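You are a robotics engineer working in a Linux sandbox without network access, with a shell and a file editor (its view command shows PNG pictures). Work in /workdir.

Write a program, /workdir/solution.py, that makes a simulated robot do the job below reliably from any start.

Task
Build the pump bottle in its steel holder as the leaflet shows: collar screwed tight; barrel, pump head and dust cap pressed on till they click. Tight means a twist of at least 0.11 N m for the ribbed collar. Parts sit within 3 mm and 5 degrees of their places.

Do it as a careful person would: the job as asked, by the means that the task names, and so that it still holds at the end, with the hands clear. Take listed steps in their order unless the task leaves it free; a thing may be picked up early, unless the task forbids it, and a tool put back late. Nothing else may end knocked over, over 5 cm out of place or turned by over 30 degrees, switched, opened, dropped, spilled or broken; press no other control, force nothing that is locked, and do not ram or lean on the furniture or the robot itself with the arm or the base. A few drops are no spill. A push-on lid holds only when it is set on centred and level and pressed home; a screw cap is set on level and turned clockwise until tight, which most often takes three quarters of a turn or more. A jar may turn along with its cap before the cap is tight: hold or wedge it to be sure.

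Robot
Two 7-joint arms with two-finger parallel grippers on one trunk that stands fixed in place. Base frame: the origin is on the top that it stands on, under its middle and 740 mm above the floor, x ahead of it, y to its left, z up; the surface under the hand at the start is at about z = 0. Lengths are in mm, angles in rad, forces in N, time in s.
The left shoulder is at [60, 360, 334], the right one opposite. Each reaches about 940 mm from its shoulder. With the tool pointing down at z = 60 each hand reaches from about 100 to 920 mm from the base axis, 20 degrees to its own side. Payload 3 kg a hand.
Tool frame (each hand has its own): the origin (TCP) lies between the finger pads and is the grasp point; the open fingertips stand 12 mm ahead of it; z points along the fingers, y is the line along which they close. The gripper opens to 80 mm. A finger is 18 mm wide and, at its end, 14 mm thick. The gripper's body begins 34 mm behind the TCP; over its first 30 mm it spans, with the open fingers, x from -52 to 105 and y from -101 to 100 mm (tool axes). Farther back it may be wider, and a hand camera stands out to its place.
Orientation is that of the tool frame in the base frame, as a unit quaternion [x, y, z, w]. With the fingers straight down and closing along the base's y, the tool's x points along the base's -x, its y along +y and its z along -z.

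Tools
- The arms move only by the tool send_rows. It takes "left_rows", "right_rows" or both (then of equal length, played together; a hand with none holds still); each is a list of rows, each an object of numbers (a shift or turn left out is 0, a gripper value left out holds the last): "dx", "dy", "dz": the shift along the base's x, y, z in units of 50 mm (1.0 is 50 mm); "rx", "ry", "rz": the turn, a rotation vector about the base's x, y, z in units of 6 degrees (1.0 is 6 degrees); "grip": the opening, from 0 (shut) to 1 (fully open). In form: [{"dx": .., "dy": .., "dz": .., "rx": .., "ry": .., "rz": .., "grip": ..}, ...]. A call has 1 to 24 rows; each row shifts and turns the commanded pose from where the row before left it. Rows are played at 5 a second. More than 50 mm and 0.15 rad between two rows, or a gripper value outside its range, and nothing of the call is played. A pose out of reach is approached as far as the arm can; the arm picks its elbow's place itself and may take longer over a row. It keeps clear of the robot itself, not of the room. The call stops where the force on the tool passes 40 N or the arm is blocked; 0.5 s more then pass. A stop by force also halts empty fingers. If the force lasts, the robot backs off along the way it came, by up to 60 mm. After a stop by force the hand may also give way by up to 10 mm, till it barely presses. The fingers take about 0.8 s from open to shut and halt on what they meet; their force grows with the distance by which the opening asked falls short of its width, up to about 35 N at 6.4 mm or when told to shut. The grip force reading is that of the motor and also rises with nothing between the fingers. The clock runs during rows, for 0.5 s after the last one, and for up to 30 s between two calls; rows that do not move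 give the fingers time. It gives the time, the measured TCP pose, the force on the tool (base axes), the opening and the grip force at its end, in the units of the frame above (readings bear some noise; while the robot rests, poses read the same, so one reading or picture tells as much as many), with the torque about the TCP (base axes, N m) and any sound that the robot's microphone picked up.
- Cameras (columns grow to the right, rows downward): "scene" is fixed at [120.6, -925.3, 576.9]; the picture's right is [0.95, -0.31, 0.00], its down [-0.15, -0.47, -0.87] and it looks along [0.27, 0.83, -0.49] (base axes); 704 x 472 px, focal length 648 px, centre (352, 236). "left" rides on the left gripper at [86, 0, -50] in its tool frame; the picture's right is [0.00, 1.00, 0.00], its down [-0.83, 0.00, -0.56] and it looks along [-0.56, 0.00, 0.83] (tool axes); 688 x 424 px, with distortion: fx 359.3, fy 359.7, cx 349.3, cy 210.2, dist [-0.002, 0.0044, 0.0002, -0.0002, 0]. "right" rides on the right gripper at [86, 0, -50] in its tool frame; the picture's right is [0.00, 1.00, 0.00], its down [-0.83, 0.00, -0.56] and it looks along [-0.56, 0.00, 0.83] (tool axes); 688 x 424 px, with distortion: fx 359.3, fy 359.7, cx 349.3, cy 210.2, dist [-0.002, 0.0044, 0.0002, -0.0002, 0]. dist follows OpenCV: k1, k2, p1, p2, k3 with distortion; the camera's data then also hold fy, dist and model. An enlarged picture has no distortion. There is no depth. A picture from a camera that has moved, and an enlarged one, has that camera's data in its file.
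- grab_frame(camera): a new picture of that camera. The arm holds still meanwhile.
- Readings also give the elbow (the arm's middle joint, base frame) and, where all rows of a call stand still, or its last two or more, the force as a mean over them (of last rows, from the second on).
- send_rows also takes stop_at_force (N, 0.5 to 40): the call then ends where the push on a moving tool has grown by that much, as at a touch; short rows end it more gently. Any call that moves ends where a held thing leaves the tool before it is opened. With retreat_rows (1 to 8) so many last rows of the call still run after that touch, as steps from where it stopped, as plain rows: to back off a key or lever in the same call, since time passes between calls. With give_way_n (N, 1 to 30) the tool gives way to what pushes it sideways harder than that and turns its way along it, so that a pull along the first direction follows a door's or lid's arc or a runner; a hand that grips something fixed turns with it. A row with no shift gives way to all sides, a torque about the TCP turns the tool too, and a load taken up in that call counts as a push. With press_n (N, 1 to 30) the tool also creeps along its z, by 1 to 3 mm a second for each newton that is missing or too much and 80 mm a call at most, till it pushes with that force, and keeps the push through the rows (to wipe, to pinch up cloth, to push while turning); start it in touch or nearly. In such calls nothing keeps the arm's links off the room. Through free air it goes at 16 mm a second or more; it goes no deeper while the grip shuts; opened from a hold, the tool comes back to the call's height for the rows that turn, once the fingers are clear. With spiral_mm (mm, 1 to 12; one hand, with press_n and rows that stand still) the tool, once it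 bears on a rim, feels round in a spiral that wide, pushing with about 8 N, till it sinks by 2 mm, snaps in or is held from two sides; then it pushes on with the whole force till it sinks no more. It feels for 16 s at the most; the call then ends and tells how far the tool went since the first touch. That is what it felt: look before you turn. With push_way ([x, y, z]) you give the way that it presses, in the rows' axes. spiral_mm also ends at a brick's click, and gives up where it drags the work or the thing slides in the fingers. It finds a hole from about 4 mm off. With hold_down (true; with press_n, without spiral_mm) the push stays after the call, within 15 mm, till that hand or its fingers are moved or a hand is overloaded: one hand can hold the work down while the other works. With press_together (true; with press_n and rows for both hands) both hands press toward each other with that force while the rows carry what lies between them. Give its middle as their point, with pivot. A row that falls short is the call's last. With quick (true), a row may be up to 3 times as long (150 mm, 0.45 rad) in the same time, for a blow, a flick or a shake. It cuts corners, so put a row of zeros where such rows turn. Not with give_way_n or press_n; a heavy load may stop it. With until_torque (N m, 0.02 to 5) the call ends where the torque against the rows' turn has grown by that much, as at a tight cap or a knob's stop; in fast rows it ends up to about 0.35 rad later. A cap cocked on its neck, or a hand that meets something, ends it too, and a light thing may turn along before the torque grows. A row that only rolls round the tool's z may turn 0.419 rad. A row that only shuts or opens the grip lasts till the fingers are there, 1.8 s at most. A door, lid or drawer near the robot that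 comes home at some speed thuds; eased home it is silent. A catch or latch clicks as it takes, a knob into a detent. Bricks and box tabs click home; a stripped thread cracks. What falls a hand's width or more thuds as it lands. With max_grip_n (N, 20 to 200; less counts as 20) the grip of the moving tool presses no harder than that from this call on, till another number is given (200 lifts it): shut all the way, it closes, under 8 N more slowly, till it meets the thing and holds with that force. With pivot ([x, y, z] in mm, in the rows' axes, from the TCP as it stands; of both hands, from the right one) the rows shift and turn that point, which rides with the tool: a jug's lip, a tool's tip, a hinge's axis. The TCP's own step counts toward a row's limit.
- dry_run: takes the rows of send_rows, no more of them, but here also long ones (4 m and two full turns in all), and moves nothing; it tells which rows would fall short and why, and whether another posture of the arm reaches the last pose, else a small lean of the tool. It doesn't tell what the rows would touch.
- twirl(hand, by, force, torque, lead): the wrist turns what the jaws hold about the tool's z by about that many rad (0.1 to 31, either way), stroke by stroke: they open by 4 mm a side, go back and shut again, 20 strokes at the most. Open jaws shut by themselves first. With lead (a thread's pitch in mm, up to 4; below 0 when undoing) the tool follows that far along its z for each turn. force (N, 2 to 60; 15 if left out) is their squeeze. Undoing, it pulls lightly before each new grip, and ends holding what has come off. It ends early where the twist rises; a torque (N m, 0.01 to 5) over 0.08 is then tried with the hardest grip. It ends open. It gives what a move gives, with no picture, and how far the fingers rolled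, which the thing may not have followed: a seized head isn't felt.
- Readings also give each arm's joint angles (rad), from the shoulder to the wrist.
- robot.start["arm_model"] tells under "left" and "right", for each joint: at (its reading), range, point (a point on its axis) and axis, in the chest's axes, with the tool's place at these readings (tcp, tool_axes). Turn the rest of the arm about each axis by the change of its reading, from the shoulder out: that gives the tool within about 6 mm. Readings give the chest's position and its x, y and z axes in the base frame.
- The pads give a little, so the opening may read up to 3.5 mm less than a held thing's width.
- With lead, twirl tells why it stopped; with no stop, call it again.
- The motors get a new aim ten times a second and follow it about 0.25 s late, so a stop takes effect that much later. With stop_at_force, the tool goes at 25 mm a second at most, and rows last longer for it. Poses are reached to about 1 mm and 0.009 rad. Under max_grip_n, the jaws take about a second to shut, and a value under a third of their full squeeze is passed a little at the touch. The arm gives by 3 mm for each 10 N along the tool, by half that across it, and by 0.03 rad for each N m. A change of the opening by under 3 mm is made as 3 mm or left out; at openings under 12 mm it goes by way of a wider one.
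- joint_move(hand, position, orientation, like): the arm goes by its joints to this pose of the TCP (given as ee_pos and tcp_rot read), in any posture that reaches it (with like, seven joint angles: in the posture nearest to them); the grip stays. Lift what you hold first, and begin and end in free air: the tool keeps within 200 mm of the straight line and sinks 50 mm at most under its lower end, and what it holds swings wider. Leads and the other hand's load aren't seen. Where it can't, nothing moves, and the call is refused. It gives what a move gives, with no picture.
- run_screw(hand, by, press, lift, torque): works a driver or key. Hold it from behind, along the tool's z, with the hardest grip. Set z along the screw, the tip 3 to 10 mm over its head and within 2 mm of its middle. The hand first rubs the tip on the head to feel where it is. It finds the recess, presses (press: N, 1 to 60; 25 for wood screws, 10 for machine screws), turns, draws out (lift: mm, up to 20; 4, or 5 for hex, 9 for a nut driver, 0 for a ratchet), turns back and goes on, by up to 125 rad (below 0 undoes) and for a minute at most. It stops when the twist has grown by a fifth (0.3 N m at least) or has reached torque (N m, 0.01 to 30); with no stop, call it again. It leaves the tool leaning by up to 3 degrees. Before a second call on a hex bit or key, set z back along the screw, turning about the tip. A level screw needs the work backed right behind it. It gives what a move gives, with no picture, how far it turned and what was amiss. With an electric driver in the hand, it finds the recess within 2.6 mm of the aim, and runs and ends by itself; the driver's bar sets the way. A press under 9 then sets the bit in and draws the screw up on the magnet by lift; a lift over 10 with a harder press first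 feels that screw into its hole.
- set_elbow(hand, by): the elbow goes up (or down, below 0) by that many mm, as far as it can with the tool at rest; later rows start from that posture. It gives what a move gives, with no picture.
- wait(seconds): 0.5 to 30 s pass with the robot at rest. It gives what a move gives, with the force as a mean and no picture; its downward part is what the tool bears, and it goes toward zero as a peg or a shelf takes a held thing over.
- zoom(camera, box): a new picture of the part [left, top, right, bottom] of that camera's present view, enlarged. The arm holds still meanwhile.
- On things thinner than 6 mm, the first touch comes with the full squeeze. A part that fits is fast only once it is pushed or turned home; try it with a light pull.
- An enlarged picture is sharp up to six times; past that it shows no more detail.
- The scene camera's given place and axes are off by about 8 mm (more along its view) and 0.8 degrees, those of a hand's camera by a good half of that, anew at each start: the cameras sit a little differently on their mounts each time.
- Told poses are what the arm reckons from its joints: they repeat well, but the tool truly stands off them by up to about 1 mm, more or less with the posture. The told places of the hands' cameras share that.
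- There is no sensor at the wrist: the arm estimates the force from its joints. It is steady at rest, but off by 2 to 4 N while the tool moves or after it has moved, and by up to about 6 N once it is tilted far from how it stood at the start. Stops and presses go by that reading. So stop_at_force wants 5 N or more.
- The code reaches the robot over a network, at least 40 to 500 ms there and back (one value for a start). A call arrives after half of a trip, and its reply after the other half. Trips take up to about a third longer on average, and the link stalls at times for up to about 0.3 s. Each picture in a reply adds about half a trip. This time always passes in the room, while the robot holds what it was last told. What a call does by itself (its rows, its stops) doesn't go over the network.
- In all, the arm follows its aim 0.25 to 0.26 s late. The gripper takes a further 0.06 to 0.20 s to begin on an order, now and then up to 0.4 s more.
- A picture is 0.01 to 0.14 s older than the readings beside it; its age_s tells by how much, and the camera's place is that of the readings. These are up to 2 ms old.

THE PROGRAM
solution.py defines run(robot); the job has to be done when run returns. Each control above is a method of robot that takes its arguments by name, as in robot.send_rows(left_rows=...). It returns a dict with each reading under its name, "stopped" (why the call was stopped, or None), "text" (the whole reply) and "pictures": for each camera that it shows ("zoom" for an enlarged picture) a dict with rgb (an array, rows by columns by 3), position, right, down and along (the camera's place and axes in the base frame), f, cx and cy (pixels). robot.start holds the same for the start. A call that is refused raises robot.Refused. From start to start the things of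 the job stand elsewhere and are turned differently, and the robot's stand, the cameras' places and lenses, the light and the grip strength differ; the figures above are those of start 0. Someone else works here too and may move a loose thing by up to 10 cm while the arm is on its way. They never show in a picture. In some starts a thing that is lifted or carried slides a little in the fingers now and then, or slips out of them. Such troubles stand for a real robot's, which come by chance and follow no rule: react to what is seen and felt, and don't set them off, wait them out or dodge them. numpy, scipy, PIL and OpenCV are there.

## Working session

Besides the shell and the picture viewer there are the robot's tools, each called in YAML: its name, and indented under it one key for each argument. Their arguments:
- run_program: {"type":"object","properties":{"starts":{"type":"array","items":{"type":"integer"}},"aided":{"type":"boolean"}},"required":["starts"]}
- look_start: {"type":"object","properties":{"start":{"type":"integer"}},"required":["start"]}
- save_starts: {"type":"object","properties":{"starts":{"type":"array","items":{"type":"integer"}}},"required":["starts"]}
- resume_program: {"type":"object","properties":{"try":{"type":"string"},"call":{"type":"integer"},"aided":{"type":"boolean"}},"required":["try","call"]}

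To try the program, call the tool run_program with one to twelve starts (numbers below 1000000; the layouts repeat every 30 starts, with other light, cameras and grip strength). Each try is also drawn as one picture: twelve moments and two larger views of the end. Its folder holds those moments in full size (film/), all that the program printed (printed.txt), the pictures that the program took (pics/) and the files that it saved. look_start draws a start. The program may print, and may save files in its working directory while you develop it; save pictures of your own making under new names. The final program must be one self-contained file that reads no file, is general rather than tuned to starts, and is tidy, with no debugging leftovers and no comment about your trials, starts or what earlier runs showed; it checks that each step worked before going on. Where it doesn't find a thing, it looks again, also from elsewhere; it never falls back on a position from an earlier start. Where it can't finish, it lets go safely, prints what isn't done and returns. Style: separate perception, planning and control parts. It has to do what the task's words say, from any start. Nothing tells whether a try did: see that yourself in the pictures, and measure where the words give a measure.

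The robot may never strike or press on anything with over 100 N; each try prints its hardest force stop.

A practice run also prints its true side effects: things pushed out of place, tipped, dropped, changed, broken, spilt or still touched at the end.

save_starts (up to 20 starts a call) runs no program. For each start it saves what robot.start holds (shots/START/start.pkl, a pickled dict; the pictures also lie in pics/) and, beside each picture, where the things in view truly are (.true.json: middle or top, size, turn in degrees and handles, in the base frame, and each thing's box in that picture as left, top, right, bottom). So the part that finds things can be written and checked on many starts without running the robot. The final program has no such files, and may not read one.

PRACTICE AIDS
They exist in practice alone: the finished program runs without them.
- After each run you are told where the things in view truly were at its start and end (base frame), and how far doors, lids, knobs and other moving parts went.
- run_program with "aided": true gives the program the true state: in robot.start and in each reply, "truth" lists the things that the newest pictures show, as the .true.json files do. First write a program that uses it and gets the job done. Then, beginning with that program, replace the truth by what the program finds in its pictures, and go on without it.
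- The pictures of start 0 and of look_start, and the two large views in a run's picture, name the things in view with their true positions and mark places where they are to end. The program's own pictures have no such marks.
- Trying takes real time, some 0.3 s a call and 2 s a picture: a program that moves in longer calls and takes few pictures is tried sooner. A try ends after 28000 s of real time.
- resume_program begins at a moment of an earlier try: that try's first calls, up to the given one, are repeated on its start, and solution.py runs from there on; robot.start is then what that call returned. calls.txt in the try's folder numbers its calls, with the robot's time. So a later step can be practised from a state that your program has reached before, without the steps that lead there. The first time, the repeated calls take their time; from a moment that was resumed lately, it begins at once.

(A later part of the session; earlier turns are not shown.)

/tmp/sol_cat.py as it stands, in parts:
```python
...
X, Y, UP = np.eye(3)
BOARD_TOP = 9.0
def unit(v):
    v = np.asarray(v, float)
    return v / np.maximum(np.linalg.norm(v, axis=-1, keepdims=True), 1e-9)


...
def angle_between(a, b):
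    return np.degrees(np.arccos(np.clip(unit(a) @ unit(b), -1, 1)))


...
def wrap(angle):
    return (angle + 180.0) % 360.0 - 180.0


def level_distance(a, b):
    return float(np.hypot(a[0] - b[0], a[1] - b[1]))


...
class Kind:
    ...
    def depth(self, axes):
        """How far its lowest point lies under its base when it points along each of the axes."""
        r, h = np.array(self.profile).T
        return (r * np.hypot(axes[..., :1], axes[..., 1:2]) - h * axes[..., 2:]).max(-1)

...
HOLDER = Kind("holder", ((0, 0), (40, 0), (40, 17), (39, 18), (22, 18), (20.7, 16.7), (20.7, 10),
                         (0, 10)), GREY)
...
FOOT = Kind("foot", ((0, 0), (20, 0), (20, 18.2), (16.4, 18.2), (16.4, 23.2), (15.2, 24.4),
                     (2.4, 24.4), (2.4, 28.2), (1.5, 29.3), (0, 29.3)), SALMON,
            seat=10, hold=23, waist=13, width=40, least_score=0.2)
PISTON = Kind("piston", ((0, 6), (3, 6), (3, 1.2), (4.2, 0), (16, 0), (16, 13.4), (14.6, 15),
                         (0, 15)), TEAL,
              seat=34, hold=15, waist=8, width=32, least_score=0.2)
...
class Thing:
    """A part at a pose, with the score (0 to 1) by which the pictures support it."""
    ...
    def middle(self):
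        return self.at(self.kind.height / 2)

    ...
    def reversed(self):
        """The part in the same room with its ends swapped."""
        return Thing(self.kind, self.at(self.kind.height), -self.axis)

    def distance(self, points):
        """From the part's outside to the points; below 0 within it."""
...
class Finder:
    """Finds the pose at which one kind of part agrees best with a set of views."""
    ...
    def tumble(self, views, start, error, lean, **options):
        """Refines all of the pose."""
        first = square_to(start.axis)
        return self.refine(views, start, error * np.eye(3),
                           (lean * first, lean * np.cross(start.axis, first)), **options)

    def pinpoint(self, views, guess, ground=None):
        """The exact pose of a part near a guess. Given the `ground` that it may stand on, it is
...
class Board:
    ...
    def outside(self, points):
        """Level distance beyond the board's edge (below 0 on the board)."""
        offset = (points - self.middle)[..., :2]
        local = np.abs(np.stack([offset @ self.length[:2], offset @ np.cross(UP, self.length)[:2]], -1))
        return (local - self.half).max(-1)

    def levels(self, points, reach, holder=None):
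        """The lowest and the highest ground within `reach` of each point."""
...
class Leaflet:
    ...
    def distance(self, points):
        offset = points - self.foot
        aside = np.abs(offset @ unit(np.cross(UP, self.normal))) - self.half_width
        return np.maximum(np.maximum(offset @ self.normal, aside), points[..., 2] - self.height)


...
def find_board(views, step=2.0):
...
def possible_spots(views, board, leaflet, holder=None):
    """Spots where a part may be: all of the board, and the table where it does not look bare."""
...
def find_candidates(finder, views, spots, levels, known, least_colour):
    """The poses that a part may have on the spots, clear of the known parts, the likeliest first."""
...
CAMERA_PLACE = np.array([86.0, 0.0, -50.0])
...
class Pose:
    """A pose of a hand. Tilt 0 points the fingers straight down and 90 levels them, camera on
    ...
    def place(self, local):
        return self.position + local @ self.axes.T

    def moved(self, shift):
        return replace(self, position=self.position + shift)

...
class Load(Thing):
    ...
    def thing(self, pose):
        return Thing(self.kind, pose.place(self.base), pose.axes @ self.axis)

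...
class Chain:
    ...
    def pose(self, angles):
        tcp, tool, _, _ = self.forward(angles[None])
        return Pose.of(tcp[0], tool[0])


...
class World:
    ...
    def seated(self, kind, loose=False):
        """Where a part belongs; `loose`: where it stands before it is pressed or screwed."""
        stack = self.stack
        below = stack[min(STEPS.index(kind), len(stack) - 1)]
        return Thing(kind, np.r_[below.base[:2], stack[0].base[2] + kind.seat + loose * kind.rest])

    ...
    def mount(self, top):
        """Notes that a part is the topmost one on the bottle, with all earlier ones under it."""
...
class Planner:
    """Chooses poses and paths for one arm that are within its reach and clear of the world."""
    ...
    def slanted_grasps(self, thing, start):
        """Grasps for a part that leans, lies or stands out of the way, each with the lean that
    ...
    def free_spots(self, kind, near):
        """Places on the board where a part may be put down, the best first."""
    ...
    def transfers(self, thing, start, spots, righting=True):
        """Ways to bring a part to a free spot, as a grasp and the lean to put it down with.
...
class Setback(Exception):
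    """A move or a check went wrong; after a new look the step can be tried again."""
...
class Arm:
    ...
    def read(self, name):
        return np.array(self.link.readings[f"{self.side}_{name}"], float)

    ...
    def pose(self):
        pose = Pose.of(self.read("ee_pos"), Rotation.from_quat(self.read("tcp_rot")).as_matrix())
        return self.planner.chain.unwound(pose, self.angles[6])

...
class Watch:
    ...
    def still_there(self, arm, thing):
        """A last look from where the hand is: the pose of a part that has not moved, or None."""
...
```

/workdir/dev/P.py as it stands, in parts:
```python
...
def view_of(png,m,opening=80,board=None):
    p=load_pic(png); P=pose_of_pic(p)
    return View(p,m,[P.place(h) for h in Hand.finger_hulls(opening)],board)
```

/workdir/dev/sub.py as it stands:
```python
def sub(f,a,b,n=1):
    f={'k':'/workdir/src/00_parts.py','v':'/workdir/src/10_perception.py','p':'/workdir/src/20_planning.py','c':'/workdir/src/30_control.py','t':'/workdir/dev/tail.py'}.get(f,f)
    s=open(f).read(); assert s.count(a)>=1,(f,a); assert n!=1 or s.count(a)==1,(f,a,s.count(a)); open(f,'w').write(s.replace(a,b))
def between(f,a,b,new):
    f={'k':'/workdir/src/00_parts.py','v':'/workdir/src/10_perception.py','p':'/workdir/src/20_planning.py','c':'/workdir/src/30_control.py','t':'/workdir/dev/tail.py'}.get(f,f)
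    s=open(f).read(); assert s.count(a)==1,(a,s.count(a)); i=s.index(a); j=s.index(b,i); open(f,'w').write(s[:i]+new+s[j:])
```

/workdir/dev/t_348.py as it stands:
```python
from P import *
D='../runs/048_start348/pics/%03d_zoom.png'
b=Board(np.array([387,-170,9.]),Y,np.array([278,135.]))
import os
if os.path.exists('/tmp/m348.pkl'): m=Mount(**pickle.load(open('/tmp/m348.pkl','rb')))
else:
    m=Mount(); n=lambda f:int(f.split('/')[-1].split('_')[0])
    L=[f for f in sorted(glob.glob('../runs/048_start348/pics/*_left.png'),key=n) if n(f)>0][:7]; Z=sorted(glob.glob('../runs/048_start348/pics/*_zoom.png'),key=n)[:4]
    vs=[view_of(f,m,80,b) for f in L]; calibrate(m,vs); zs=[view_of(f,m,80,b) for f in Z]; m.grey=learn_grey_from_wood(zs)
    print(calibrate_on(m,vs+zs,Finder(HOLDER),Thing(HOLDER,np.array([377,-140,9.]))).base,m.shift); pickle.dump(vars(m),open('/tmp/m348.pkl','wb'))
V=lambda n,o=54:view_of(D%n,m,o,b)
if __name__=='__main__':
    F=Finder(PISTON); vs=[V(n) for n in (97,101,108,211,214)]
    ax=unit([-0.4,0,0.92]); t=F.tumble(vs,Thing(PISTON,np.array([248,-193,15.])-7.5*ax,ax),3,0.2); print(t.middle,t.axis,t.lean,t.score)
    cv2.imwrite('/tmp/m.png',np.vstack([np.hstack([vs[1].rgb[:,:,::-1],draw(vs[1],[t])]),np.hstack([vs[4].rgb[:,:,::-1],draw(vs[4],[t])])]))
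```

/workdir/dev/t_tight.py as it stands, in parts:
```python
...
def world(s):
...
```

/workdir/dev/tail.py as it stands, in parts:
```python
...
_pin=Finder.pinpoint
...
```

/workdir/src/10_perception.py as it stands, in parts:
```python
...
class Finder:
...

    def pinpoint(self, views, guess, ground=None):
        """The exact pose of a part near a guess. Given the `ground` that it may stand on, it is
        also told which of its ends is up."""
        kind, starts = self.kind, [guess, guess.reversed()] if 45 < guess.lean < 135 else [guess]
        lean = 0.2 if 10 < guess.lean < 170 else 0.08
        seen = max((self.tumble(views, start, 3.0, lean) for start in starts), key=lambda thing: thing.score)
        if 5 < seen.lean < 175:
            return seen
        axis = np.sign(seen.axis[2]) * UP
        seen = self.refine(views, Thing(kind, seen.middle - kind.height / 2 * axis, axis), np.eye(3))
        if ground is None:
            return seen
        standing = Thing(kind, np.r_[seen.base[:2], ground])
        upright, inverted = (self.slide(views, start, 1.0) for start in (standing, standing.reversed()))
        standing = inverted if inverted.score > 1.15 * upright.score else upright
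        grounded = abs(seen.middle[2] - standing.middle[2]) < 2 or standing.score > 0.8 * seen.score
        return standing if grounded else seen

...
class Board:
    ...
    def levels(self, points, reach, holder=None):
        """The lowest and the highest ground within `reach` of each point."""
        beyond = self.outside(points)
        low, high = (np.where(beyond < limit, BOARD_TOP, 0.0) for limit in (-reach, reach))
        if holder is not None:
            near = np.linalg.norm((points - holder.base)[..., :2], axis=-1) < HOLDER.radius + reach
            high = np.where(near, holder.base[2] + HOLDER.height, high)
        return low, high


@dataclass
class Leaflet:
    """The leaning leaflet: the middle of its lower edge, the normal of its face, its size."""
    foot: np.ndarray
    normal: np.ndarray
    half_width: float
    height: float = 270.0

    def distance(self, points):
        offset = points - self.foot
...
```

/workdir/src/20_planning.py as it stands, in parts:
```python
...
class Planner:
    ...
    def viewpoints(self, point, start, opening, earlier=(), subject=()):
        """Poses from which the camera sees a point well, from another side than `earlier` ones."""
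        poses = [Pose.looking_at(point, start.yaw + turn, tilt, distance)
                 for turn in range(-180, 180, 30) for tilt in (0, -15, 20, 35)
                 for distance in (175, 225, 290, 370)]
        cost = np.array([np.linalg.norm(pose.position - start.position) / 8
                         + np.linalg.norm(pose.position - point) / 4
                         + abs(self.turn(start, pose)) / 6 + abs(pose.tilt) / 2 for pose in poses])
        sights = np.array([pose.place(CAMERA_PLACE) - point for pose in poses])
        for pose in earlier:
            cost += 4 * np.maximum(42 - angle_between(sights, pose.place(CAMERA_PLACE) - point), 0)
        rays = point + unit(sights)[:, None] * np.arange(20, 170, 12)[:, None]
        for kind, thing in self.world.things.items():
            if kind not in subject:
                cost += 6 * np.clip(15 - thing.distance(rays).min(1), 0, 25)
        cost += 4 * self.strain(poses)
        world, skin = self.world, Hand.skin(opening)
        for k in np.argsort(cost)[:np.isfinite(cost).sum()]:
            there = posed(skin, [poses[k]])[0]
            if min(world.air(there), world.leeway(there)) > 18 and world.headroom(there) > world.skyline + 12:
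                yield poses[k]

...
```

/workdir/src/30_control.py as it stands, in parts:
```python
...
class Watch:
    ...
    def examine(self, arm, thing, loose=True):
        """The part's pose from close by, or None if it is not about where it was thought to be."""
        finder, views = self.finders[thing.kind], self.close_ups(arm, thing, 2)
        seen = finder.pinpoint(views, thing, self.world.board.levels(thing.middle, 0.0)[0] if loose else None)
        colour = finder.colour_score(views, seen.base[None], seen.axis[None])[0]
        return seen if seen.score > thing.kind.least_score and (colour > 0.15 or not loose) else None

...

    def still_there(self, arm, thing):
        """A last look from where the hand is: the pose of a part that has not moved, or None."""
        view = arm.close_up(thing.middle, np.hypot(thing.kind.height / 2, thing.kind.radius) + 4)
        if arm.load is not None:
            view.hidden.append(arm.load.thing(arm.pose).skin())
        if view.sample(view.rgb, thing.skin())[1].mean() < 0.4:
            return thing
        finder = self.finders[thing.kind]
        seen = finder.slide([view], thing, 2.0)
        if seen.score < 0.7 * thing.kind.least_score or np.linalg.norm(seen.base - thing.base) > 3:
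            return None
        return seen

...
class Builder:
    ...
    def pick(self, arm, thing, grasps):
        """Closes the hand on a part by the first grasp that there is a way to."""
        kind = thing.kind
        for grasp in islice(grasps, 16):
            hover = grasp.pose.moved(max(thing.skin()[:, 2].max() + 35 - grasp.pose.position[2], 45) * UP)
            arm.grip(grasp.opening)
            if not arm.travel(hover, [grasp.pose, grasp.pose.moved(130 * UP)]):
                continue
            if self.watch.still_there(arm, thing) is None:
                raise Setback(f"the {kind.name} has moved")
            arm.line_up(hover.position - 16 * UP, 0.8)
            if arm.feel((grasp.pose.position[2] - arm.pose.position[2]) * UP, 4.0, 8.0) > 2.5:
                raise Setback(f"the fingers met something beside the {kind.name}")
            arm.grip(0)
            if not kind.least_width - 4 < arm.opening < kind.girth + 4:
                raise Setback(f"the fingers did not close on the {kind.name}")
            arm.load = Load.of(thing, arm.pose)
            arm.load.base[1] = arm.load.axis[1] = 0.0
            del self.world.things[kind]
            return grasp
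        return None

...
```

```bash
cd /workdir && cat runs/048_start348/printed.txt | head -40; ls runs/048_start348/pics | grep png | sort -n | head -70 | tr '\n' ' '; echo; cat dev/sub.py; cat build.sh; ls dev
```

```text
The foot is in place.
Setback: the piston is not where it was looked for.
Setback: the piston is not where it was looked for.
Setback: the piston cannot be reached.
Setback: the piston cannot be reached.
The piston is in place.
Setback: the barrel has left the fingers.
The barrel is in place.
The pump is in place.
The collar is in place.
The head is in place.
The cap is in place.
The bottle is built.
000_left.png 000_right.png 000_scene.png 008_left.png 012_left.png 015_left.png 019_left.png 022_left.png 026_left.png 029_left.png 033_zoom.png 037_zoom.png 040_zoom.png 045_zoom.png 049_zoom.png 053_zoom.png 059_zoom.png 072_zoom.png 073_zoom.png 090_zoom.png 093_zoom.png 097_zoom.png 101_zoom.png 104_zoom.png 108_zoom.png 111_zoom.png 114_zoom.png 126_left.png 129_left.png 133_left.png 136_left.png 139_left.png 143_left.png 146_left.png 150_zoom.png 153_zoom.png 157_zoom.png 160_zoom.png 163_zoom.png 166_zoom.png 170_zoom.png 173_zoom.png 181_left.png 184_left.png 187_left.png 191_left.png 194_left.png 197_left.png 201_left.png 205_zoom.png 208_zoom.png 211_zoom.png 214_zoom.png 222_left.png 225_left.png 228_left.png 232_left.png 235_left.png 238_left.png 241_left.png 245_zoom.png 248_zoom.png 251_zoom.png 254_zoom.png 258_zoom.png 261_zoom.png 267_left.png 270_left.png 274_left.png 277_left.png 
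def sub(f,a,b,n=1):
    f={'k':'/workdir/src/00_parts.py','v':'/workdir/src/10_perception.py','p':'/workdir/src/20_planning.py','c':'/workdir/src/30_control.py','t':'/workdir/dev/tail.py'}.get(f,f)
    s=open(f).read(); assert s.count(a)>=1,(f,a); assert n!=1 or s.count(a)==1,(f,a,s.count(a)); open(f,'w').write(s.replace(a,b))
def between(f,a,b,new):
    f={'k':'/workdir/src/00_parts.py','v':'/workdir/src/10_perception.py','p':'/workdir/src/20_planning.py','c':'/workdir/src/30_control.py','t':'/workdir/dev/tail.py'}.get(f,f)
    s=open(f).read(); assert s.count(a)==1,(a,s.count(a)); i=s.index(a); j=s.index(b,i); open(f,'w').write(s[:i]+new+s[j:])
#!/bin/bash
# build.sh [dev [resume-state [experiment]]]
cd /workdir; cat src/*.py > solution.py
if [ "$1" = dev ]; then cat dev/tail.py >> solution.py; echo "RESUME='$2'" >> solution.py; [ -n "$3" ] && cat $3 >> solution.py; fi
python -m py_compile solution.py && python -m pyflakes solution.py 2>/dev/null; wc -l solution.py
P.py
ba.py
exp1.py
kin.py
lg.sh
lib0.py
mont.py
ou.sh
refit.py
rims.py
sheet.py
showfit.py
sub.py
t_16.py
t_342.py
t_348.py
t_67.py
t_board.py
t_clip.py
t_flip.py
t_plan.py
t_ref.py
t_strain.py
t_survey.py
t_tight.py
t_tight2.py
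t_tight3.py
t_tight4.py
t_wall.py
tail.py
x_all.py
x_drop.py
x_lying.py
x_room.py
x_single.py
x_tight.py
x_twist.py
```

```bash
cd /workdir && cat runs/048_start335/printed.txt | head -60; cat runs/048_start342/printed.txt | head -40; cat runs/048_start345/printed.txt | head -40
```

```text
Setback: the fingers met something beside the foot.
The foot is in place.
The piston is in place.
Setback: the barrel is not where it was looked for.
Setback: the barrel has left the fingers.
Setback: the barrel is not where it was looked for.
Setback: the barrel is not where it was looked for.
Setback: the barrel is not where it was looked for.
Setback: the barrel is not where it was looked for.
Setback: the barrel is not where it was looked for.
Setback: the barrel is not where it was looked for.
Setback: the barrel is not where it was looked for.
Setback: the barrel is not where it was looked for.
Not done: the barrel is not in place; the pump is not in place; the collar is not in place; the head is not in place; the cap is not in place.
The foot is in place.
The piston is in place.
The barrel is in place.
The pump is in place.
Setback: the collar has moved.
Setback: the collar has moved.
Setback: the collar has moved.
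Setback: the collar has moved.
Setback: the collar has moved.
Setback: the collar has moved.
The collar is in place.
The head is in place.
The cap is in place.
The bottle is built.
Setback: the foot has moved.
The foot is in place.
The piston is in place.
The barrel is in place.
The pump is in place.
Setback: the collar does not go on.
The collar is in place.
The head is in place.
The cap is in place.
The bottle is built.
```

```bash
cd /workdir/dev && export OMP_NUM_THREADS=1 && cat > t_lean.py <<'EOF'
from t_348 import *
import time
F=Finder(PISTON)
T=np.array([248,-193,15.]); A=unit([-0.56,0,0.83])
# survey views
for name,ns in (('s1',(8,12,15,19,22,26,29)),('s2',(126,129,133,136,139,143,146)),('s3',(181,184,187,191,194,197,201)),('s4',(222,225,228,232,235,238,241))):
    vs=[view_of('../runs/048_start348/pics/%03d_left.png'%n,m,80,b) for n in ns]
    bb=find_board(vs)
    for v in vs: v.board=bb
    holder=Thing(HOLDER,np.array([377,-140,9.]))
    spots=possible_spots(vs,bb,None,holder)
    t0=time.time()
    found=find_candidates(F,vs,spots,partial(bb.levels,holder=holder),[holder],0.3)
    print(name,'board',bb.middle,bb.half,'out',bb.outside(T),round(time.time()-t0,1))
    for t in found[:4]: print('   ',t.middle,t.axis,round(t.score,2))
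    t=F.tumble(vs,Thing(PISTON,T-7.5*A,A),1.5,0.1,finest=0.9,score=F.score); print('  true',t.middle,t.axis,round(t.score,2))
EOF
python t_lean.py
```

```text
s1 board [ 388. -170.    9.] [279. 135.] out 5.0 2.8
    [ 248.37 -194.15    9.14] [0.06 0.17 0.98] 0.36
    [ 248.21 -193.94    9.43] [-0.07 -0.2  -0.98] 0.3
    [ 248.38 -192.76   16.47] [0.83 0.33 0.45] 0.22
    [ 248.4  -193.03   17.16] [0.07 0.73 0.68] 0.21
  true [ 248.07 -193.     13.87] [-0.59 -0.03  0.81] 0.39
s2 board [ 387. -170.    9.] [279. 134.] out 5.0 2.7
    [ 248.38 -193.65    9.24] [0.06 0.17 0.98] 0.36
    [ 248.23 -193.53    7.85] [-0.03 -0.09 -1.  ] 0.29
    [ 248.19 -192.76   16.02] [0.8  0.32 0.5 ] 0.22
    [ 248.44 -191.86   19.5 ] [0.12 0.8  0.59] 0.19
  true [ 247.8  -193.01   13.32] [-0.59  0.    0.81] 0.39
s3 board [ 387. -170.    9.] [279. 134.] out 5.0 2.5
    [ 248.52 -193.3     9.68] [0.05 0.06 1.  ] 0.38
    [ 248.23 -193.62    8.33] [-0.04 -0.05 -1.  ] 0.31
    [ 248.23 -192.97   18.91] [0.4  0.64 0.66] 0.27
    [ 247.53 -193.43   16.09] [0.75 0.42 0.5 ] 0.23
  true [ 248.03 -193.62   14.11] [-0.58 -0.02  0.81] 0.39
s4 board [ 388. -170.    9.] [279. 135.] out 5.0 2.5
    [ 248.46 -193.65   10.23] [0.06 0.18 0.98] 0.37
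    [ 248.38 -193.82    9.25] [-0.04 -0.18 -0.98] 0.3
    [ 248.33 -192.84   16.33] [0.84 0.33 0.43] 0.22
    [ 248.48 -191.58   20.6 ] [0.1  0.85 0.52] 0.2
  true [ 247.8  -193.18   13.72] [-0.59 -0.    0.81] 0.4
```

```bash
cd /workdir/dev && export OMP_NUM_THREADS=1 && cat > t_lean2.py <<'EOF'
from t_348 import *
import time
F=Finder(PISTON)
G=Thing(PISTON,np.array([248.4,-194,9.2])-7.5*unit([0.06,0.17,0.98]),unit([0.06,0.17,0.98]))
for pr in ((97,101),(104,108),(111,114),(157,160),(163,166),(211,214),(251,254),(258,261)):
    vs=[V(n,80) for n in pr]
    t=F.pinpoint(vs,G,0.0); print(pr,'now ',t.middle,t.axis,round(t.score,2))
    for lean in (20,30,40):
      for sg in (1,-1):
        ax=np.array([-np.sin(np.radians(lean)),0,np.cos(np.radians(lean))])
        mid=np.r_[G.middle[:2],PISTON.depth(ax)+7.5*ax[2]]
        g=Thing(PISTON,mid-7.5*ax*sg,ax*sg)
        t=F.tumble(vs,g,3.0,0.2); print('      ',lean,sg,mid[2].round(1),t.middle,t.axis,round(t.score,2))
EOF
time python t_lean2.py
```

```text
(97, 101) now  [ 246.49 -192.78    6.  ] [ 0.07 -0.15  0.99] 0.18
       20 1 12.5 [ 247.22 -192.86   14.47] [-0.55 -0.01  0.83] 0.39
       20 -1 12.5 [ 247.89 -193.09   13.67] [ 0.53  0.   -0.85] 0.33
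       30 1 14.5 [ 247.21 -192.82   14.42] [-0.55 -0.    0.83] 0.39
       30 -1 14.5 [ 247.88 -193.14   13.69] [ 0.53  0.   -0.85] 0.34
       40 1 16.0 [ 247.2  -192.95   14.5 ] [-0.55 -0.    0.84] 0.39
       40 -1 16.0 [ 247.92 -193.19   13.73] [ 0.53  0.   -0.85] 0.34
(104, 108) now  [ 248.15 -193.98   13.94] [-0.49  0.07  0.87] 0.3
       20 1 12.5 [ 247.74 -193.91   14.75] [-0.56  0.01  0.83] 0.37
       20 -1 12.5 [ 248.41 -193.38   14.18] [ 0.53  0.   -0.85] 0.3
       30 1 14.5 [ 247.75 -193.79   14.9 ] [-0.56  0.01  0.83] 0.37
       30 -1 14.5 [ 248.4  -193.44   14.16] [ 0.53  0.   -0.85] 0.31
       40 1 16.0 [ 247.74 -193.8    14.88] [-0.55  0.01  0.83] 0.37
       40 -1 16.0 [ 247.66 -193.18   13.23] [ 0.52  0.   -0.85] 0.27
(111, 114) now  [ 247.52 -193.66   14.52] [-0.55  0.01  0.83] 0.41
       20 1 12.5 [ 247.55 -193.71   14.5 ] [-0.55  0.01  0.83] 0.41
       20 -1 12.5 [ 248.19 -193.49   13.6 ] [ 0.54 -0.   -0.84] 0.34
       30 1 14.5 [ 247.54 -193.67   14.52] [-0.55  0.01  0.83] 0.41
       30 -1 14.5 [ 248.21 -193.48   13.66] [ 0.54 -0.   -0.84] 0.34
       40 1 16.0 [ 247.53 -193.69   14.52] [-0.55  0.01  0.83] 0.41
       40 -1 16.0 [ 248.19 -193.49   13.65] [ 0.54 -0.   -0.84] 0.34
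(157, 160) now  [ 248.4  -193.96   15.13] [-0.49 -0.05  0.87] 0.31
       20 1 12.5 [ 247.73 -193.55   15.02] [-0.56  0.    0.83] 0.42
       20 -1 12.5 [ 248.16 -193.53   14.  ] [ 0.53  0.   -0.85] 0.32
       30 1 14.5 [ 247.71 -193.55   15.  ] [-0.55  0.    0.83] 0.42
       30 -1 14.5 [ 248.21 -193.53   14.07] [ 0.53 -0.   -0.85] 0.32
       40 1 16.0 [ 247.73 -193.53   15.02] [-0.56  0.    0.83] 0.42
       40 -1 16.0 [ 248.17 -193.56   14.03] [ 0.53 -0.   -0.85] 0.32
(163, 166) now  [ 248.61 -193.75   10.75] [-0.16 -0.04  0.99] 0.17
       20 1 12.5 [ 248.01 -193.37   15.19] [-0.56 -0.01  0.83] 0.36
       20 -1 12.5 [ 248.42 -193.38   14.26] [ 0.54 -0.02 -0.84] 0.28
       30 1 14.5 [ 248.01 -193.37   15.22] [-0.56 -0.01  0.83] 0.36
       30 -1 14.5 [ 248.41 -193.4    14.3 ] [ 0.54 -0.02 -0.84] 0.28
       40 1 16.0 [ 247.98 -193.38   15.2 ] [-0.56 -0.    0.83] 0.36
       40 -1 16.0 [ 248.41 -193.39   14.29] [ 0.54 -0.02 -0.84] 0.28
(211, 214) now  [ 247.96 -193.86   13.6 ] [-0.49  0.06  0.87] 0.36
       20 1 12.5 [ 247.83 -193.19   14.88] [-0.56  0.01  0.83] 0.44
       20 -1 12.5 [ 248.45 -193.09   13.95] [ 0.55 -0.02 -0.84] 0.35
       30 1 14.5 [ 247.84 -193.22   14.82] [-0.56  0.01  0.83] 0.44
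       30 -1 14.5 [ 248.45 -193.14   13.92] [ 0.55 -0.03 -0.83] 0.35
       40 1 16.0 [ 247.84 -193.19   14.81] [-0.56  0.01  0.83] 0.44
       40 -1 16.0 [ 248.47 -193.11   13.95] [ 0.55 -0.03 -0.83] 0.35
(251, 254) now  [ 247.67 -193.2    13.37] [-0.48 -0.01  0.88] 0.29
       20 1 12.5 [ 247.7  -193.29   14.98] [-0.56  0.01  0.83] 0.39
       20 -1 12.5 [ 248.26 -193.36   14.05] [ 0.53  0.   -0.85] 0.31
       30 1 14.5 [ 247.63 -193.28   14.92] [-0.56  0.01  0.83] 0.39
       30 -1 14.5 [ 248.27 -193.33   14.09] [ 0.53  0.   -0.85] 0.31
       40 1 16.0 [ 247.69 -193.24   14.97] [-0.56  0.01  0.83] 0.39
       40 -1 16.0 [ 248.24 -193.36   14.04] [ 0.53  0.   -0.85] 0.31
(258, 261) now  [ 248.07 -193.59   14.66] [-0.56  0.01  0.83] 0.43
       20 1 12.5 [ 248.05 -193.62   14.62] [-0.56  0.01  0.83] 0.43
       20 -1 12.5 [ 248.7  -193.41   13.81] [ 0.54 -0.02 -0.84] 0.35
       30 1 14.5 [ 248.05 -193.61   14.62] [-0.56  0.01  0.83] 0.43
       30 -1 14.5 [ 248.7  -193.37   13.87] [ 0.54 -0.02 -0.84] 0.34
       40 1 16.0 [ 248.09 -193.65   14.6 ] [-0.56  0.01  0.83] 0.43
       40 -1 16.0 [ 248.7  -193.37   13.87] [ 0.54 -0.02 -0.84] 0.34
real	0m12.331s
user	0m12.220s
sys	0m0.112s
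```

```bash
cd /workdir && python - <<'EOF'
exec(open('dev/sub.py').read())
between('v','    def pinpoint(self, views, guess, ground=None):','        axis = np.sign(seen.axis[2]) * UP','''    def pinpoint(self, views, guess, board=None):
        """The exact pose of a part near a guess. Given the `board` that it may stand on, stand
        beside or lean off, it is also told which of its ends is up."""
        kind, starts = self.kind, [guess, guess.reversed()] if 45 < guess.lean < 135 else [guess]
        fits = [self.tumble(views, start, 3.0, 0.2 if 10 < start.lean < 170 else 0.08)
                for start in starts + (board.off_edge(guess) if board else [])]
        seen = max(fits, key=lambda thing: thing.score)
        if 5 < seen.lean < 175:
            return self.tumble(views, seen, 1.5, 0.1)
''')
sub('v','''        if ground is None:
            return seen
        standing = Thing(kind, np.r_[seen.base[:2], ground])''','''        if board is None:
            return seen
        standing = Thing(kind, np.r_[seen.base[:2], board.levels(guess.middle, 0.0)[0]])''')
sub('v','''            high = np.where(near, holder.base[2] + HOLDER.height, high)
        return low, high
''','''            high = np.where(near, holder.base[2] + HOLDER.height, high)
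        return low, high

    def off_edge(self, thing):
        """For a part that reaches over the board's edge: its poses, either end up, if it leans off it."""
        kind, middle = thing.kind, thing.middle
        if abs(self.outside(middle)) > kind.footing:
            return []
        outward = unit([self.outside(middle + way) - self.outside(middle - way) for way in np.eye(3)])
        axis = unit(UP + BOARD_TOP / kind.footing * outward)
        leaning = Thing(kind, np.r_[(middle - kind.height / 2 * axis)[:2], kind.depth(axis)], axis)
        return [leaning, leaning.reversed()]
''')
sub('c','''finder.pinpoint(views, thing, self.world.board.levels(thing.middle, 0.0)[0] if loose else None)''','''finder.pinpoint(views, thing, self.world.board if loose else None)''')
EOF
cd dev; export OMP_NUM_THREADS=1; head -30 t_plan.py; ls ../shots | head -40 | tr '\n' ' '; cat t_strain.py | head -30; grep -n "pinpoint" *.py
```

```text
from t_tight import *
for s in map(int,sys.argv[1:] or range(30)):
    W,ch=world(s); PL={h:Planner(W,ch[h]) for h in ch}; pl=PL['left']; o='%2d'%s; t0=time.time()
    for k in STEPS:
        for rep in range(4):
            if k not in W.things: break
            th=W.things[k]; st=Pose(th.base+120*UP,-60)
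            g=pl.top_grasps(th,st) if th.lean<8 else []
            if g: o+=' %s%d/%.0f'%(k.name[:2],len(g),g[0].merit); break
            sp=pl.free_spots(k,th.middle); c=next(choose_carriers(PL,th,sp),None)
            if not c: o+=' %s NONE'%k.name[:2]; break
            p=PL[c[0]]; trs=list(p.transfers(th,st,sp,c[1])); tr=trs[0]; ld=Load.of(th,tr[0].pose)
            l=next(p.landings(ld,sp,tr[0].pose,tr[1])); W.things[k]=ld.thing(l)
            if W.things[k].lean<45: W.things[k]=Thing(k,np.r_[W.things[k].base[:2],9])
            o+=' [%s%d y%d t%d>%d l%d m%.0f]'%(c[0][0],len(trs),wrap(tr[0].pose.yaw),tr[0].pose.tilt,l.tilt,tr[1],tr[0].merit)
        W.mount(W.seated(k))
        if k is COLLAR:
            P=plan_tightening(PL); o+=' H%d'%len(P)
    print(o,'%.0fs'%(time.time()-t0),flush=True)
0 1 10 11 12 13 14 15 16 17 18 19 2 20 21 22 23 24 25 26 27 28 29 3 4 5 6 7 8 9 from P import *
s=pickle.load(open('../runs/045_start67/start.pkl','rb'))
class R: start=s
b=Builder(R); pl=b.left.planner; w=b.world
d=pickle.load(open(sorted(glob.glob('../runs/045_start67/state_dropped*'))[0],'rb'))
w.board=Board(**d['board']); w.leaflet=Leaflet(**d['leaflet'])
poses=[Pose(np.array(p,float),y,t) for p,y,t in (((369,-389,155),-150,35),((369,-349,142),-60,-15),((380,-200,150),0,0),((280,-300,150),-60,0),((300,0,100),0,0),((480,-100,40),0,-30),((230,-200,150),-60,0))]
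a,f=pl.chain.solve(poses); print(w.leeway(pl.chain.skin(a)),pl.strain(poses))
t_342.py:15:    t=F.pinpoint([V(a),V(bb)],c,9.0); u=F.slide([V(s,54)],t,2.0); print(t.base,round(t.score,2),'still',u.base-t.base,round(u.score,2))
t_lean2.py:7:    t=F.pinpoint(vs,G,0.0); print(pr,'now ',t.middle,t.axis,round(t.score,2))
tail.py:40:_pin=Finder.pinpoint
tail.py:41:def pinpoint(self,views,guess,ground=None):
tail.py:43:Finder.pinpoint=pinpoint
```

```bash
cd /workdir/dev; export OMP_NUM_THREADS=1; sed -n 1,30p t_tight.py; sed -n 36,46p tail.py; cat > t_lean3.py <<'EOF'
from t_tight import *
rng=np.random.default_rng(0)
for s in (18,2,25):
    W,ch=world(s); PL={h:Planner(W,ch[h]) for h in ch}; pl=PL['left']
    W.mount(W.seated(FOOT))
    th0=W.things[PISTON]; print(s,th0.middle,th0.axis,W.board.middle,W.board.half,W.board.outside(th0.middle))
    for rep in range(6):
        ax=unit(th0.axis+rep.__bool__()*rng.normal(size=3)*0.015); th=Thing(PISTON,th0.middle+rep.__bool__()*rng.normal(size=3)*0.6-7.5*ax,ax); W.things[PISTON]=th
        st=Pose(th.base+120*UP,-60); sp=pl.free_spots(PISTON,th.middle)
        o=''
        for h,p in PL.items():
            sg=p.slanted_grasps(th,st); trs=list(p.transfers(th,st,sp,True))
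            o+=' %s: %d grasps, %d transfers %s'%(h,len(sg),len(trs),[(round(wrap(g.pose.yaw)),g.pose.tilt,round(g.merit)) for g,_ in trs[:3]])
        print('   ',th.middle,o)
EOF
python t_lean3.py
```

```text
from P import *
import json
def truth(s):
    T={}
    for c in ['scene','left','right']:
        for t in json.load(open(f'/workdir/shots/{s}/pics/000_{c}.true.json'))['things']: T[t['name']]=t
    return T
def world(s):
    S=pickle.load(open(f'/workdir/shots/{s}/start.pkl','rb')); T=truth(s)
    ch={h:Chain(S['arm_model'][h],np.array(S['chest position']),np.array(S['chest axes'])) for h in('left','right')}
    W=World([(np.array([0,0,934.]),25.)]+[(c.shoulder+a*UP,r) for c in ch.values() for a,r in ((90,80.),(-274,100.))])
    L=T['pump bottle leaflet']['centre']; B=T['pump kit board']['centre'] if 'pump kit board' in T else [L[0]-242,L[1],0]
    W.board=Board(np.array([B[0],B[1],9.]),Y,np.array([280,135.])); W.leaflet=Leaflet(np.array([L[0]-98,L[1],0.]),unit([-.87,0,.5]),215)
    for n,k in NAMES.items():
        if n not in T: print('missing',n); continue
        t=T[n]; c=np.array(t['centre'],float)
        ax=heading(t['yaw']) if k is BARREL and c[2]<40 else UP
        W.things[k]=Thing(k,c-ax*k.height/2,ax)
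        if ax is UP: W.things[k].base[2]=9
    return W,ch
if __name__=='__main__':
  for s in map(int,sys.argv[1:] or range(30)):
    W,ch=world(s); pl=Planner(W,ch['left']); pr=Planner(W,ch['right']); t0=time.time()
    for k in STEPS[:5]: W.mount(W.seated(k))
    h=W.things[HOLDER].base
    for tilts in (0,):
      P=plan_tightening({'left':pl,'right':pr})
      print(s,h[:2],'dR %.0f'%(level_distance(h,ch['right'].shoulder)),len(P),str([(a.side[0],int(a.way[0].yaw),a.way[0].tilt,int(b.way[0].yaw),b.way[0].tilt,int(a.merit),int(b.merit),int(gap_between(a.links,b.links))) for a,b in P[:3]]).replace(' ','').replace("'",''),'%.0fs'%(time.time()-t0),flush=True)
      if len(P)>5: break
        print('   #%d'%DEV['n'],DEV['calls'],tag,old.kind.name,seen.base,'d',seen.base-old.base,'l%.1f s%.2f x%.2f'%(seen.lean,seen.score,x),('err %s'%(seen.middle-t['centre']) if t else ''))
        vs=DEV['views'][-n:]
        pickle.dump(dict(tag=tag,kind=old.kind.name,old=(old.base,old.axis),seen=(seen.base,seen.axis,seen.score),truth=t,pics=[(v['pic'],v['view'].hidden,v['pose'].position,v['pose'].axes,v['opening']) for v in vs],mount=vars(vs[0]['view'].mount).copy(),board=vars(self.world.board)),open('fit%03d.pkl'%DEV['n'],'wb')); DEV['n']+=1
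    else: print('   ',DEV['calls'],tag,*a)
_pin=Finder.pinpoint
def pinpoint(self,views,guess,ground=None):
    seen=_pin(self,views,guess,ground); note(DEV['watch'],'examine',guess,seen,0); return seen
Finder.pinpoint=pinpoint
def dump(b,name):
    w=b.world
    pickle.dump(dict(calls=DEV['calls'],board=w.board and vars(w.board),leaflet=w.leaflet and vars(w.leaflet),built=(len(w.mounted),len(w.reached),b.finished),things={k.name:(t.base,t.axis,t.score) for k,t in w.things.items()},mounts={s:(vars(a.mount),a.calibrated) for s,a in b.arms.items()}),open(name,'wb'))
18 [ 248.  -193.    16.5] [0. 0. 1.] [ 387. -170.    9.] [280. 135.] 4.0
    [ 248.  -193.    16.5]  left: 89 grasps, 13 transfers [(120, 0, 26), (140, 0, 26), (160, 0, 26)] right: 23 grasps, 10 transfers [(-20, 10, -6), (160, -10, -6), (-80, -10, -6)]
    [ 247.24 -193.37   16.52]  left: 89 grasps, 15 transfers [(120, 0, 26), (-60, 0, 26), (140, 0, 26)] right: 21 grasps, 11 transfers [(-20, 10, -6), (160, -10, -6), (-80, -10, -7)]
    [ 247.56 -193.33   16.31]  left: 89 grasps, 13 transfers [(-80, 0, 26), (100, 0, 26), (-100, 0, 26)] right: 21 grasps, 11 transfers [(-20, 10, -6), (160, -10, -6), (-80, -10, -7)]
    [ 248.82 -193.4    16.71]  left: 89 grasps, 13 transfers [(160, 0, 26), (-20, 0, 26), (140, 0, 26)] right: 23 grasps, 10 transfers [(160, -10, -5), (-20, 10, -5), (-80, -10, -6)]
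    [ 247.45 -193.27   16.63]  left: 89 grasps, 13 transfers [(-80, 0, 26), (100, 0, 26), (-100, 0, 26)] right: 21 grasps, 11 transfers [(-20, 10, -6), (160, -10, -6), (-80, -10, -7)]
    [ 248.32 -192.87   16.71]  left: 89 grasps, 13 transfers [(-80, 0, 26), (100, 0, 26), (120, 0, 26)] right: 23 grasps, 10 transfers [(-80, -10, -6), (-60, -20, -7), (140, -20, -8)]
2 [246.   28.   16.5] [0. 0. 1.] [ 387. -120.    9.] [280. 135.] 6.0
    [246.   28.   16.5]  left: 84 grasps, 15 transfers [(-60, 10, 18), (120, -10, 18), (100, -10, 18)] right: 87 grasps, 16 transfers [(-160, -20, 26), (-140, -20, 26), (20, 20, 26)]
    [245.81  28.87  17.68]  left: 88 grasps, 15 transfers [(-60, 10, 18), (120, -10, 18), (-40, 10, 18)] right: 90 grasps, 16 transfers [(-160, -20, 26), (-140, -20, 26), (20, 20, 26)]
    [245.28  28.    16.89]  left: 88 grasps, 15 transfers [(-40, 10, 18), (140, -10, 18), (-60, 10, 18)] right: 90 grasps, 14 transfers [(-160, -20, 26), (-140, -20, 26), (20, 20, 26)]
    [246.42  27.29  16.1 ]  left: 61 grasps, 14 transfers [(100, -10, 18), (-80, 10, 18), (-100, 10, 18)] right: 59 grasps, 14 transfers [(40, 10, 21), (-140, -10, 21), (-80, -10, 20)]
    [245.7   28.2   16.34]  left: 84 grasps, 16 transfers [(-60, 10, 18), (120, -10, 18), (100, -10, 18)] right: 87 grasps, 16 transfers [(-160, -20, 26), (20, 20, 26), (-140, -20, 26)]
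    [244.68  28.03  16.91]  left: 88 grasps, 15 transfers [(-40, 10, 18), (140, -10, 18), (-60, 10, 18)] right: 90 grasps, 14 transfers [(-160, -20, 26), (-140, -20, 26), (20, 20, 26)]
25 [297.  -35.   16.5] [0. 0. 1.] [ 383. -320.    9.] [280. 135.] 5.0
    [297.  -35.   16.5]  left: 94 grasps, 16 transfers [(80, 0, 26), (120, -10, 26), (140, -10, 26)] right: 96 grasps, 16 transfers [(60, 20, 25), (-120, -20, 25), (-140, -20, 25)]
    [296.62 -35.23  15.85]  left: 61 grasps, 13 transfers [(80, 0, 26), (-180, -10, 26), (0, 10, 26)] right: 64 grasps, 13 transfers [(-120, -10, 17), (60, 10, 17), (40, 10, 17)]
    [297.78 -35.45  17.51]  left: 94 grasps, 16 transfers [(-120, 10, 26), (-100, 10, 26), (80, -10, 26)] right: 96 grasps, 16 transfers [(60, 20, 25), (-120, -20, 25), (-140, -20, 25)]
    [296.56 -34.85  17.12]  left: 94 grasps, 16 transfers [(-180, -10, 26), (0, 10, 26), (160, -10, 26)] right: 96 grasps, 16 transfers [(60, 20, 25), (-120, -20, 25), (-140, -20, 25)]
    [296.16 -34.7   17.09]  left: 94 grasps, 16 transfers [(120, -20, 26), (140, -20, 26), (160, -20, 26)] right: 96 grasps, 16 transfers [(60, 20, 25), (-120, -20, 25), (-140, -20, 25)]
    [296.23 -35.43  16.87]  left: 94 grasps, 15 transfers [(80, 0, 26), (120, -10, 26), (140, -10, 26)] right: 96 grasps, 15 transfers [(60, 20, 25), (-120, -20, 25), (-140, -20, 25)]
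```

```bash
cd /workdir/dev; export OMP_NUM_THREADS=1; sed -i 's/th0=W.things\[PISTON\];/th0=W.things[PISTON]; a0=unit([0,.56,.83] if s==25 else [-.56,0,.83]); th0=Thing(PISTON,np.r_[th0.middle[:2],14.8]-7.5*a0,a0);/' t_lean3.py; python t_lean3.py; grep -n "piston" ../runs/048_start348/calls.txt | head; sed -n 205,222p ../runs/048_start348/calls.txt | cut -c1-160
```

```text
18 [ 248.  -193.    14.8] [-0.56  0.    0.83] [ 387. -170.    9.] [280. 135.] 4.0
    [ 248.  -193.    14.8]  left: 17 grasps, 6 transfers [(-180, 5, 25), (0, -5, 25), (-180, -5, 26)] right: 2 grasps, 2 transfers [(0, 10, -12), (-180, -10, -12)]
    [ 247.24 -193.37   14.82]  left: 17 grasps, 6 transfers [(178, 0, 26), (-2, 0, 26), (-2, 10, 26)] right: 2 grasps, 2 transfers [(-2, 10, -10), (178, -10, -10)]
    [ 247.56 -193.33   14.61]  left: 15 grasps, 6 transfers [(-180, 5, 25), (0, -5, 25), (-180, -5, 26)] right: 0 grasps, 0 transfers []
    [ 248.82 -193.4    15.01]  left: 17 grasps, 6 transfers [(178, 5, 25), (-2, -5, 25), (178, -5, 26)] right: 2 grasps, 2 transfers [(-2, 10, -12), (178, -10, -12)]
    [ 247.45 -193.27   14.93]  left: 17 grasps, 6 transfers [(180, 5, 25), (0, -5, 25), (180, -5, 26)] right: 2 grasps, 2 transfers [(0, 10, -11), (180, -10, -11)]
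    [ 248.32 -192.87   15.01]  left: 17 grasps, 6 transfers [(-180, 5, 25), (0, -5, 25), (-180, -5, 26)] right: 2 grasps, 2 transfers [(0, 10, -13), (-180, -10, -13)]
2 [246.   28.   14.8] [-0.56  0.    0.83] [ 387. -120.    9.] [280. 135.] 6.0
    [246.   28.   14.8]  left: 20 grasps, 6 transfers [(0, 10, 16), (-180, 15, 7), (0, -15, 7)] right: 19 grasps, 6 transfers [(0, -15, 14), (-180, 15, 14), (-180, 30, 13)]
    [245.81  28.87  15.98]  left: 22 grasps, 6 transfers [(-1, 10, 17), (179, 30, 10), (179, -10, 17)] right: 22 grasps, 6 transfers [(179, 30, 13), (-1, -10, 14), (179, 10, 14)]
    [245.28  28.    15.19]  left: 20 grasps, 6 transfers [(178, -10, 17), (-2, 10, 17), (178, 30, 9)] right: 20 grasps, 6 transfers [(-2, -15, 14), (178, 15, 14), (178, 30, 13)]
    [246.42  27.29  14.4 ]  left: 18 grasps, 6 transfers [(179, 5, 10), (-1, -5, 10), (179, 15, 8)] right: 18 grasps, 6 transfers [(-1, -15, 14), (179, 15, 14), (179, 5, 14)]
    [245.7   28.2   14.64]  left: 18 grasps, 6 transfers [(-178, 15, 8), (2, -15, 8), (-178, 30, 10)] right: 17 grasps, 6 transfers [(2, -15, 14), (-178, 15, 14), (-178, 30, 13)]
    [244.68  28.03  15.21]  left: 20 grasps, 6 transfers [(178, -10, 17), (-2, 10, 17), (178, 30, 9)] right: 20 grasps, 6 transfers [(-2, -15, 14), (178, 15, 14), (178, 30, 13)]
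25 [297.  -35.   14.8] [0.   0.56 0.83] [ 383. -320.    9.] [280. 135.] 5.0
    [297.  -35.   14.8]  left: 18 grasps, 6 transfers [(90, -5, 26), (-90, 5, 26), (-90, -30, 17)] right: 23 grasps, 7 transfers [(90, 30, 26), (-90, -30, 26), (90, 40, 26)]
    [296.62 -35.23  14.15]  left: 16 grasps, 7 transfers [(90, -5, 26), (-90, 5, 26), (-90, -30, 17)] right: 21 grasps, 6 transfers [(90, 30, 26), (-90, -30, 26), (90, 40, 26)]
    [297.78 -35.45  15.81]  left: 18 grasps, 6 transfers [(-88, 5, 26), (92, -5, 26), (92, 5, 19)] right: 25 grasps, 8 transfers [(92, 30, 26), (-88, -30, 26), (-88, -20, 22)]
    [296.56 -34.85  15.42]  left: 17 grasps, 6 transfers [(90, -5, 26), (-90, 5, 26), (-90, -30, 17)] right: 23 grasps, 7 transfers [(90, 30, 26), (-90, -30, 26), (-90, -20, 22)]
    [296.16 -34.7   15.39]  left: 18 grasps, 6 transfers [(90, -5, 26), (-90, 5, 26), (90, 15, 16)] right: 23 grasps, 7 transfers [(90, 30, 26), (-90, -30, 26), (-90, -20, 22)]
    [296.23 -35.43  15.17]  left: 17 grasps, 5 transfers [(90, -5, 26), (-90, 5, 26), (-90, -30, 17)] right: 23 grasps, 8 transfers [(90, 25, 26), (-90, -25, 26), (90, 35, 26)]
205 293.4 s dry_run
206 296.5 s send_rows
207 296.6 s grab_frame
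208 296.9 s dry_run
209 299.7 s send_rows
210 299.8 s grab_frame
211 316.8 s dry_run
212 319.8 s send_rows
213 319.9 s zoom
214 320.2 s dry_run
215 323.5 s send_rows
216 323.7 s zoom
217 325.3 s dry_run
218 327.0 s send_rows
219 327.1 s zoom
220 327.5 s dry_run
221 330.7 s send_rows
222 330.9 s zoom
```

```bash
cd /workdir && python - <<'EOF'
exec(open('dev/sub.py').read())
sub('p','''        """Poses from which the camera sees a point well, from another side than `earlier` ones."""''',
'''        """Poses from which the camera sees a point well, from another side than `earlier` ones;
        after two of these, also from another height and distance."""''')
sub('p','''        for pose in earlier:
            cost += 4 * np.maximum(42 - angle_between(sights, pose.place(CAMERA_PLACE) - point), 0)
''','''        for pose in earlier:
            sight = pose.place(CAMERA_PLACE) - point
            cost += 4 * np.maximum(42 - angle_between(sights, sight), 0)
            if len(earlier) > 1:
                cost += 20 * (np.abs(unit(sights)[:, 2] - unit(sight)[2]) < 0.1)
                cost += 20 * (np.abs(np.linalg.norm(sights, axis=1) - np.linalg.norm(sight)) < 60)
''')
sub('c','''    def still_there(self, arm, thing):
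        """A last look from where the hand is: the pose of a part that has not moved, or None."""''','''    def still_there(self, arm, thing, within=3.0):
        """A last look from where the hand is: the pose of a part that has not moved, or None."""''')
sub('c','''np.linalg.norm(seen.base - thing.base) > 3:''','''np.linalg.norm(seen.base - thing.base) > within:''')
sub('c','''            if self.watch.still_there(arm, thing) is None:
                raise Setback(f"the {kind.name} has moved")
            arm.line_up''','''            seen = self.watch.still_there(arm, thing, 3 + (grasp.opening - kind.girth) / 5)
            if seen is None:
                raise Setback(f"the {kind.name} has moved")
            if level_distance(seen.base, thing.base) > 2.5:
                shift = 0.6 * (seen.base - thing.base)
                thing, hover = replace(thing, base=thing.base + shift), hover.moved(shift)
            arm.line_up''')
sub('t','''def pinpoint(self,views,guess,ground=None):
    seen=_pin(self,views,guess,ground)''','''def pinpoint(self,views,guess,board=None):
    seen=_pin(self,views,guess,board)''')
EOF
ls runs/048_start335/ runs/048_start335/film; ls runs/048_start335/pics | grep png | sort -n | sed -n 45,140p | tr '\n' ' '
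```

```text
runs/048_start335/:
calls.txt
film
film.png
pics
printed.txt
solution.py

runs/048_start335/film:
00_0s.png
01_49s.png
02_74s.png
03_107s.png
04_148s.png
05_210s.png
06_265s.png
07_403s.png
08_516s.png
09_733s.png
10_858s.png
11_1002s.png
213_left.png 216_left.png 219_left.png 223_left.png 226_left.png 229_left.png 232_left.png 236_zoom.png 239_zoom.png 242_zoom.png 245_zoom.png 251_zoom.png 272_left.png 275_left.png 287_left.png 290_left.png 293_left.png 296_left.png 299_left.png 303_zoom.png 306_zoom.png 309_zoom.png 312_zoom.png 315_zoom.png 319_zoom.png 322_zoom.png 325_zoom.png 332_left.png 336_left.png 339_left.png 342_left.png 345_left.png 348_left.png 351_left.png 355_zoom.png 358_zoom.png 361_zoom.png 364_zoom.png 367_zoom.png 370_zoom.png 377_left.png 380_left.png 383_left.png 386_left.png 389_left.png 392_left.png 395_left.png 399_zoom.png 402_zoom.png 405_zoom.png 408_zoom.png 411_zoom.png 415_zoom.png 446_zoom.png 449_zoom.png 452_zoom.png 456_zoom.png 459_zoom.png 462_zoom.png 471_left.png 474_left.png 485_left.png 488_left.png 491_left.png 494_left.png 497_left.png 501_zoom.png 504_zoom.png 507_zoom.png 510_zoom.png 513_zoom.png 516_zoom.png 519_zoom.png 522_zoom.png 529_left.png 532_left.png 535_left.png 538_left.png 541_left.png 544_left.png 547_left.png 550_zoom.png 554_zoom.png 557_zoom.png 560_zoom.png 563_zoom.png 566_zoom.png 569_zoom.png 573_zoom.png 583_left.png 586_left.png 589_left.png 592_left.png 595_left.png 598_left.png 601_left.png 
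```

```bash
cd /workdir && python - <<'EOF'
import cv2,numpy as np
ims=[cv2.imread('runs/048_start335/pics/%03d_left.png'%n) for n in (332,336,339,342,345,348)]
cv2.imwrite('/tmp/m.png',np.vstack([np.hstack(ims[i:i+2]) for i in (0,2,4)]))
EOF
```

```text
(no output)
```

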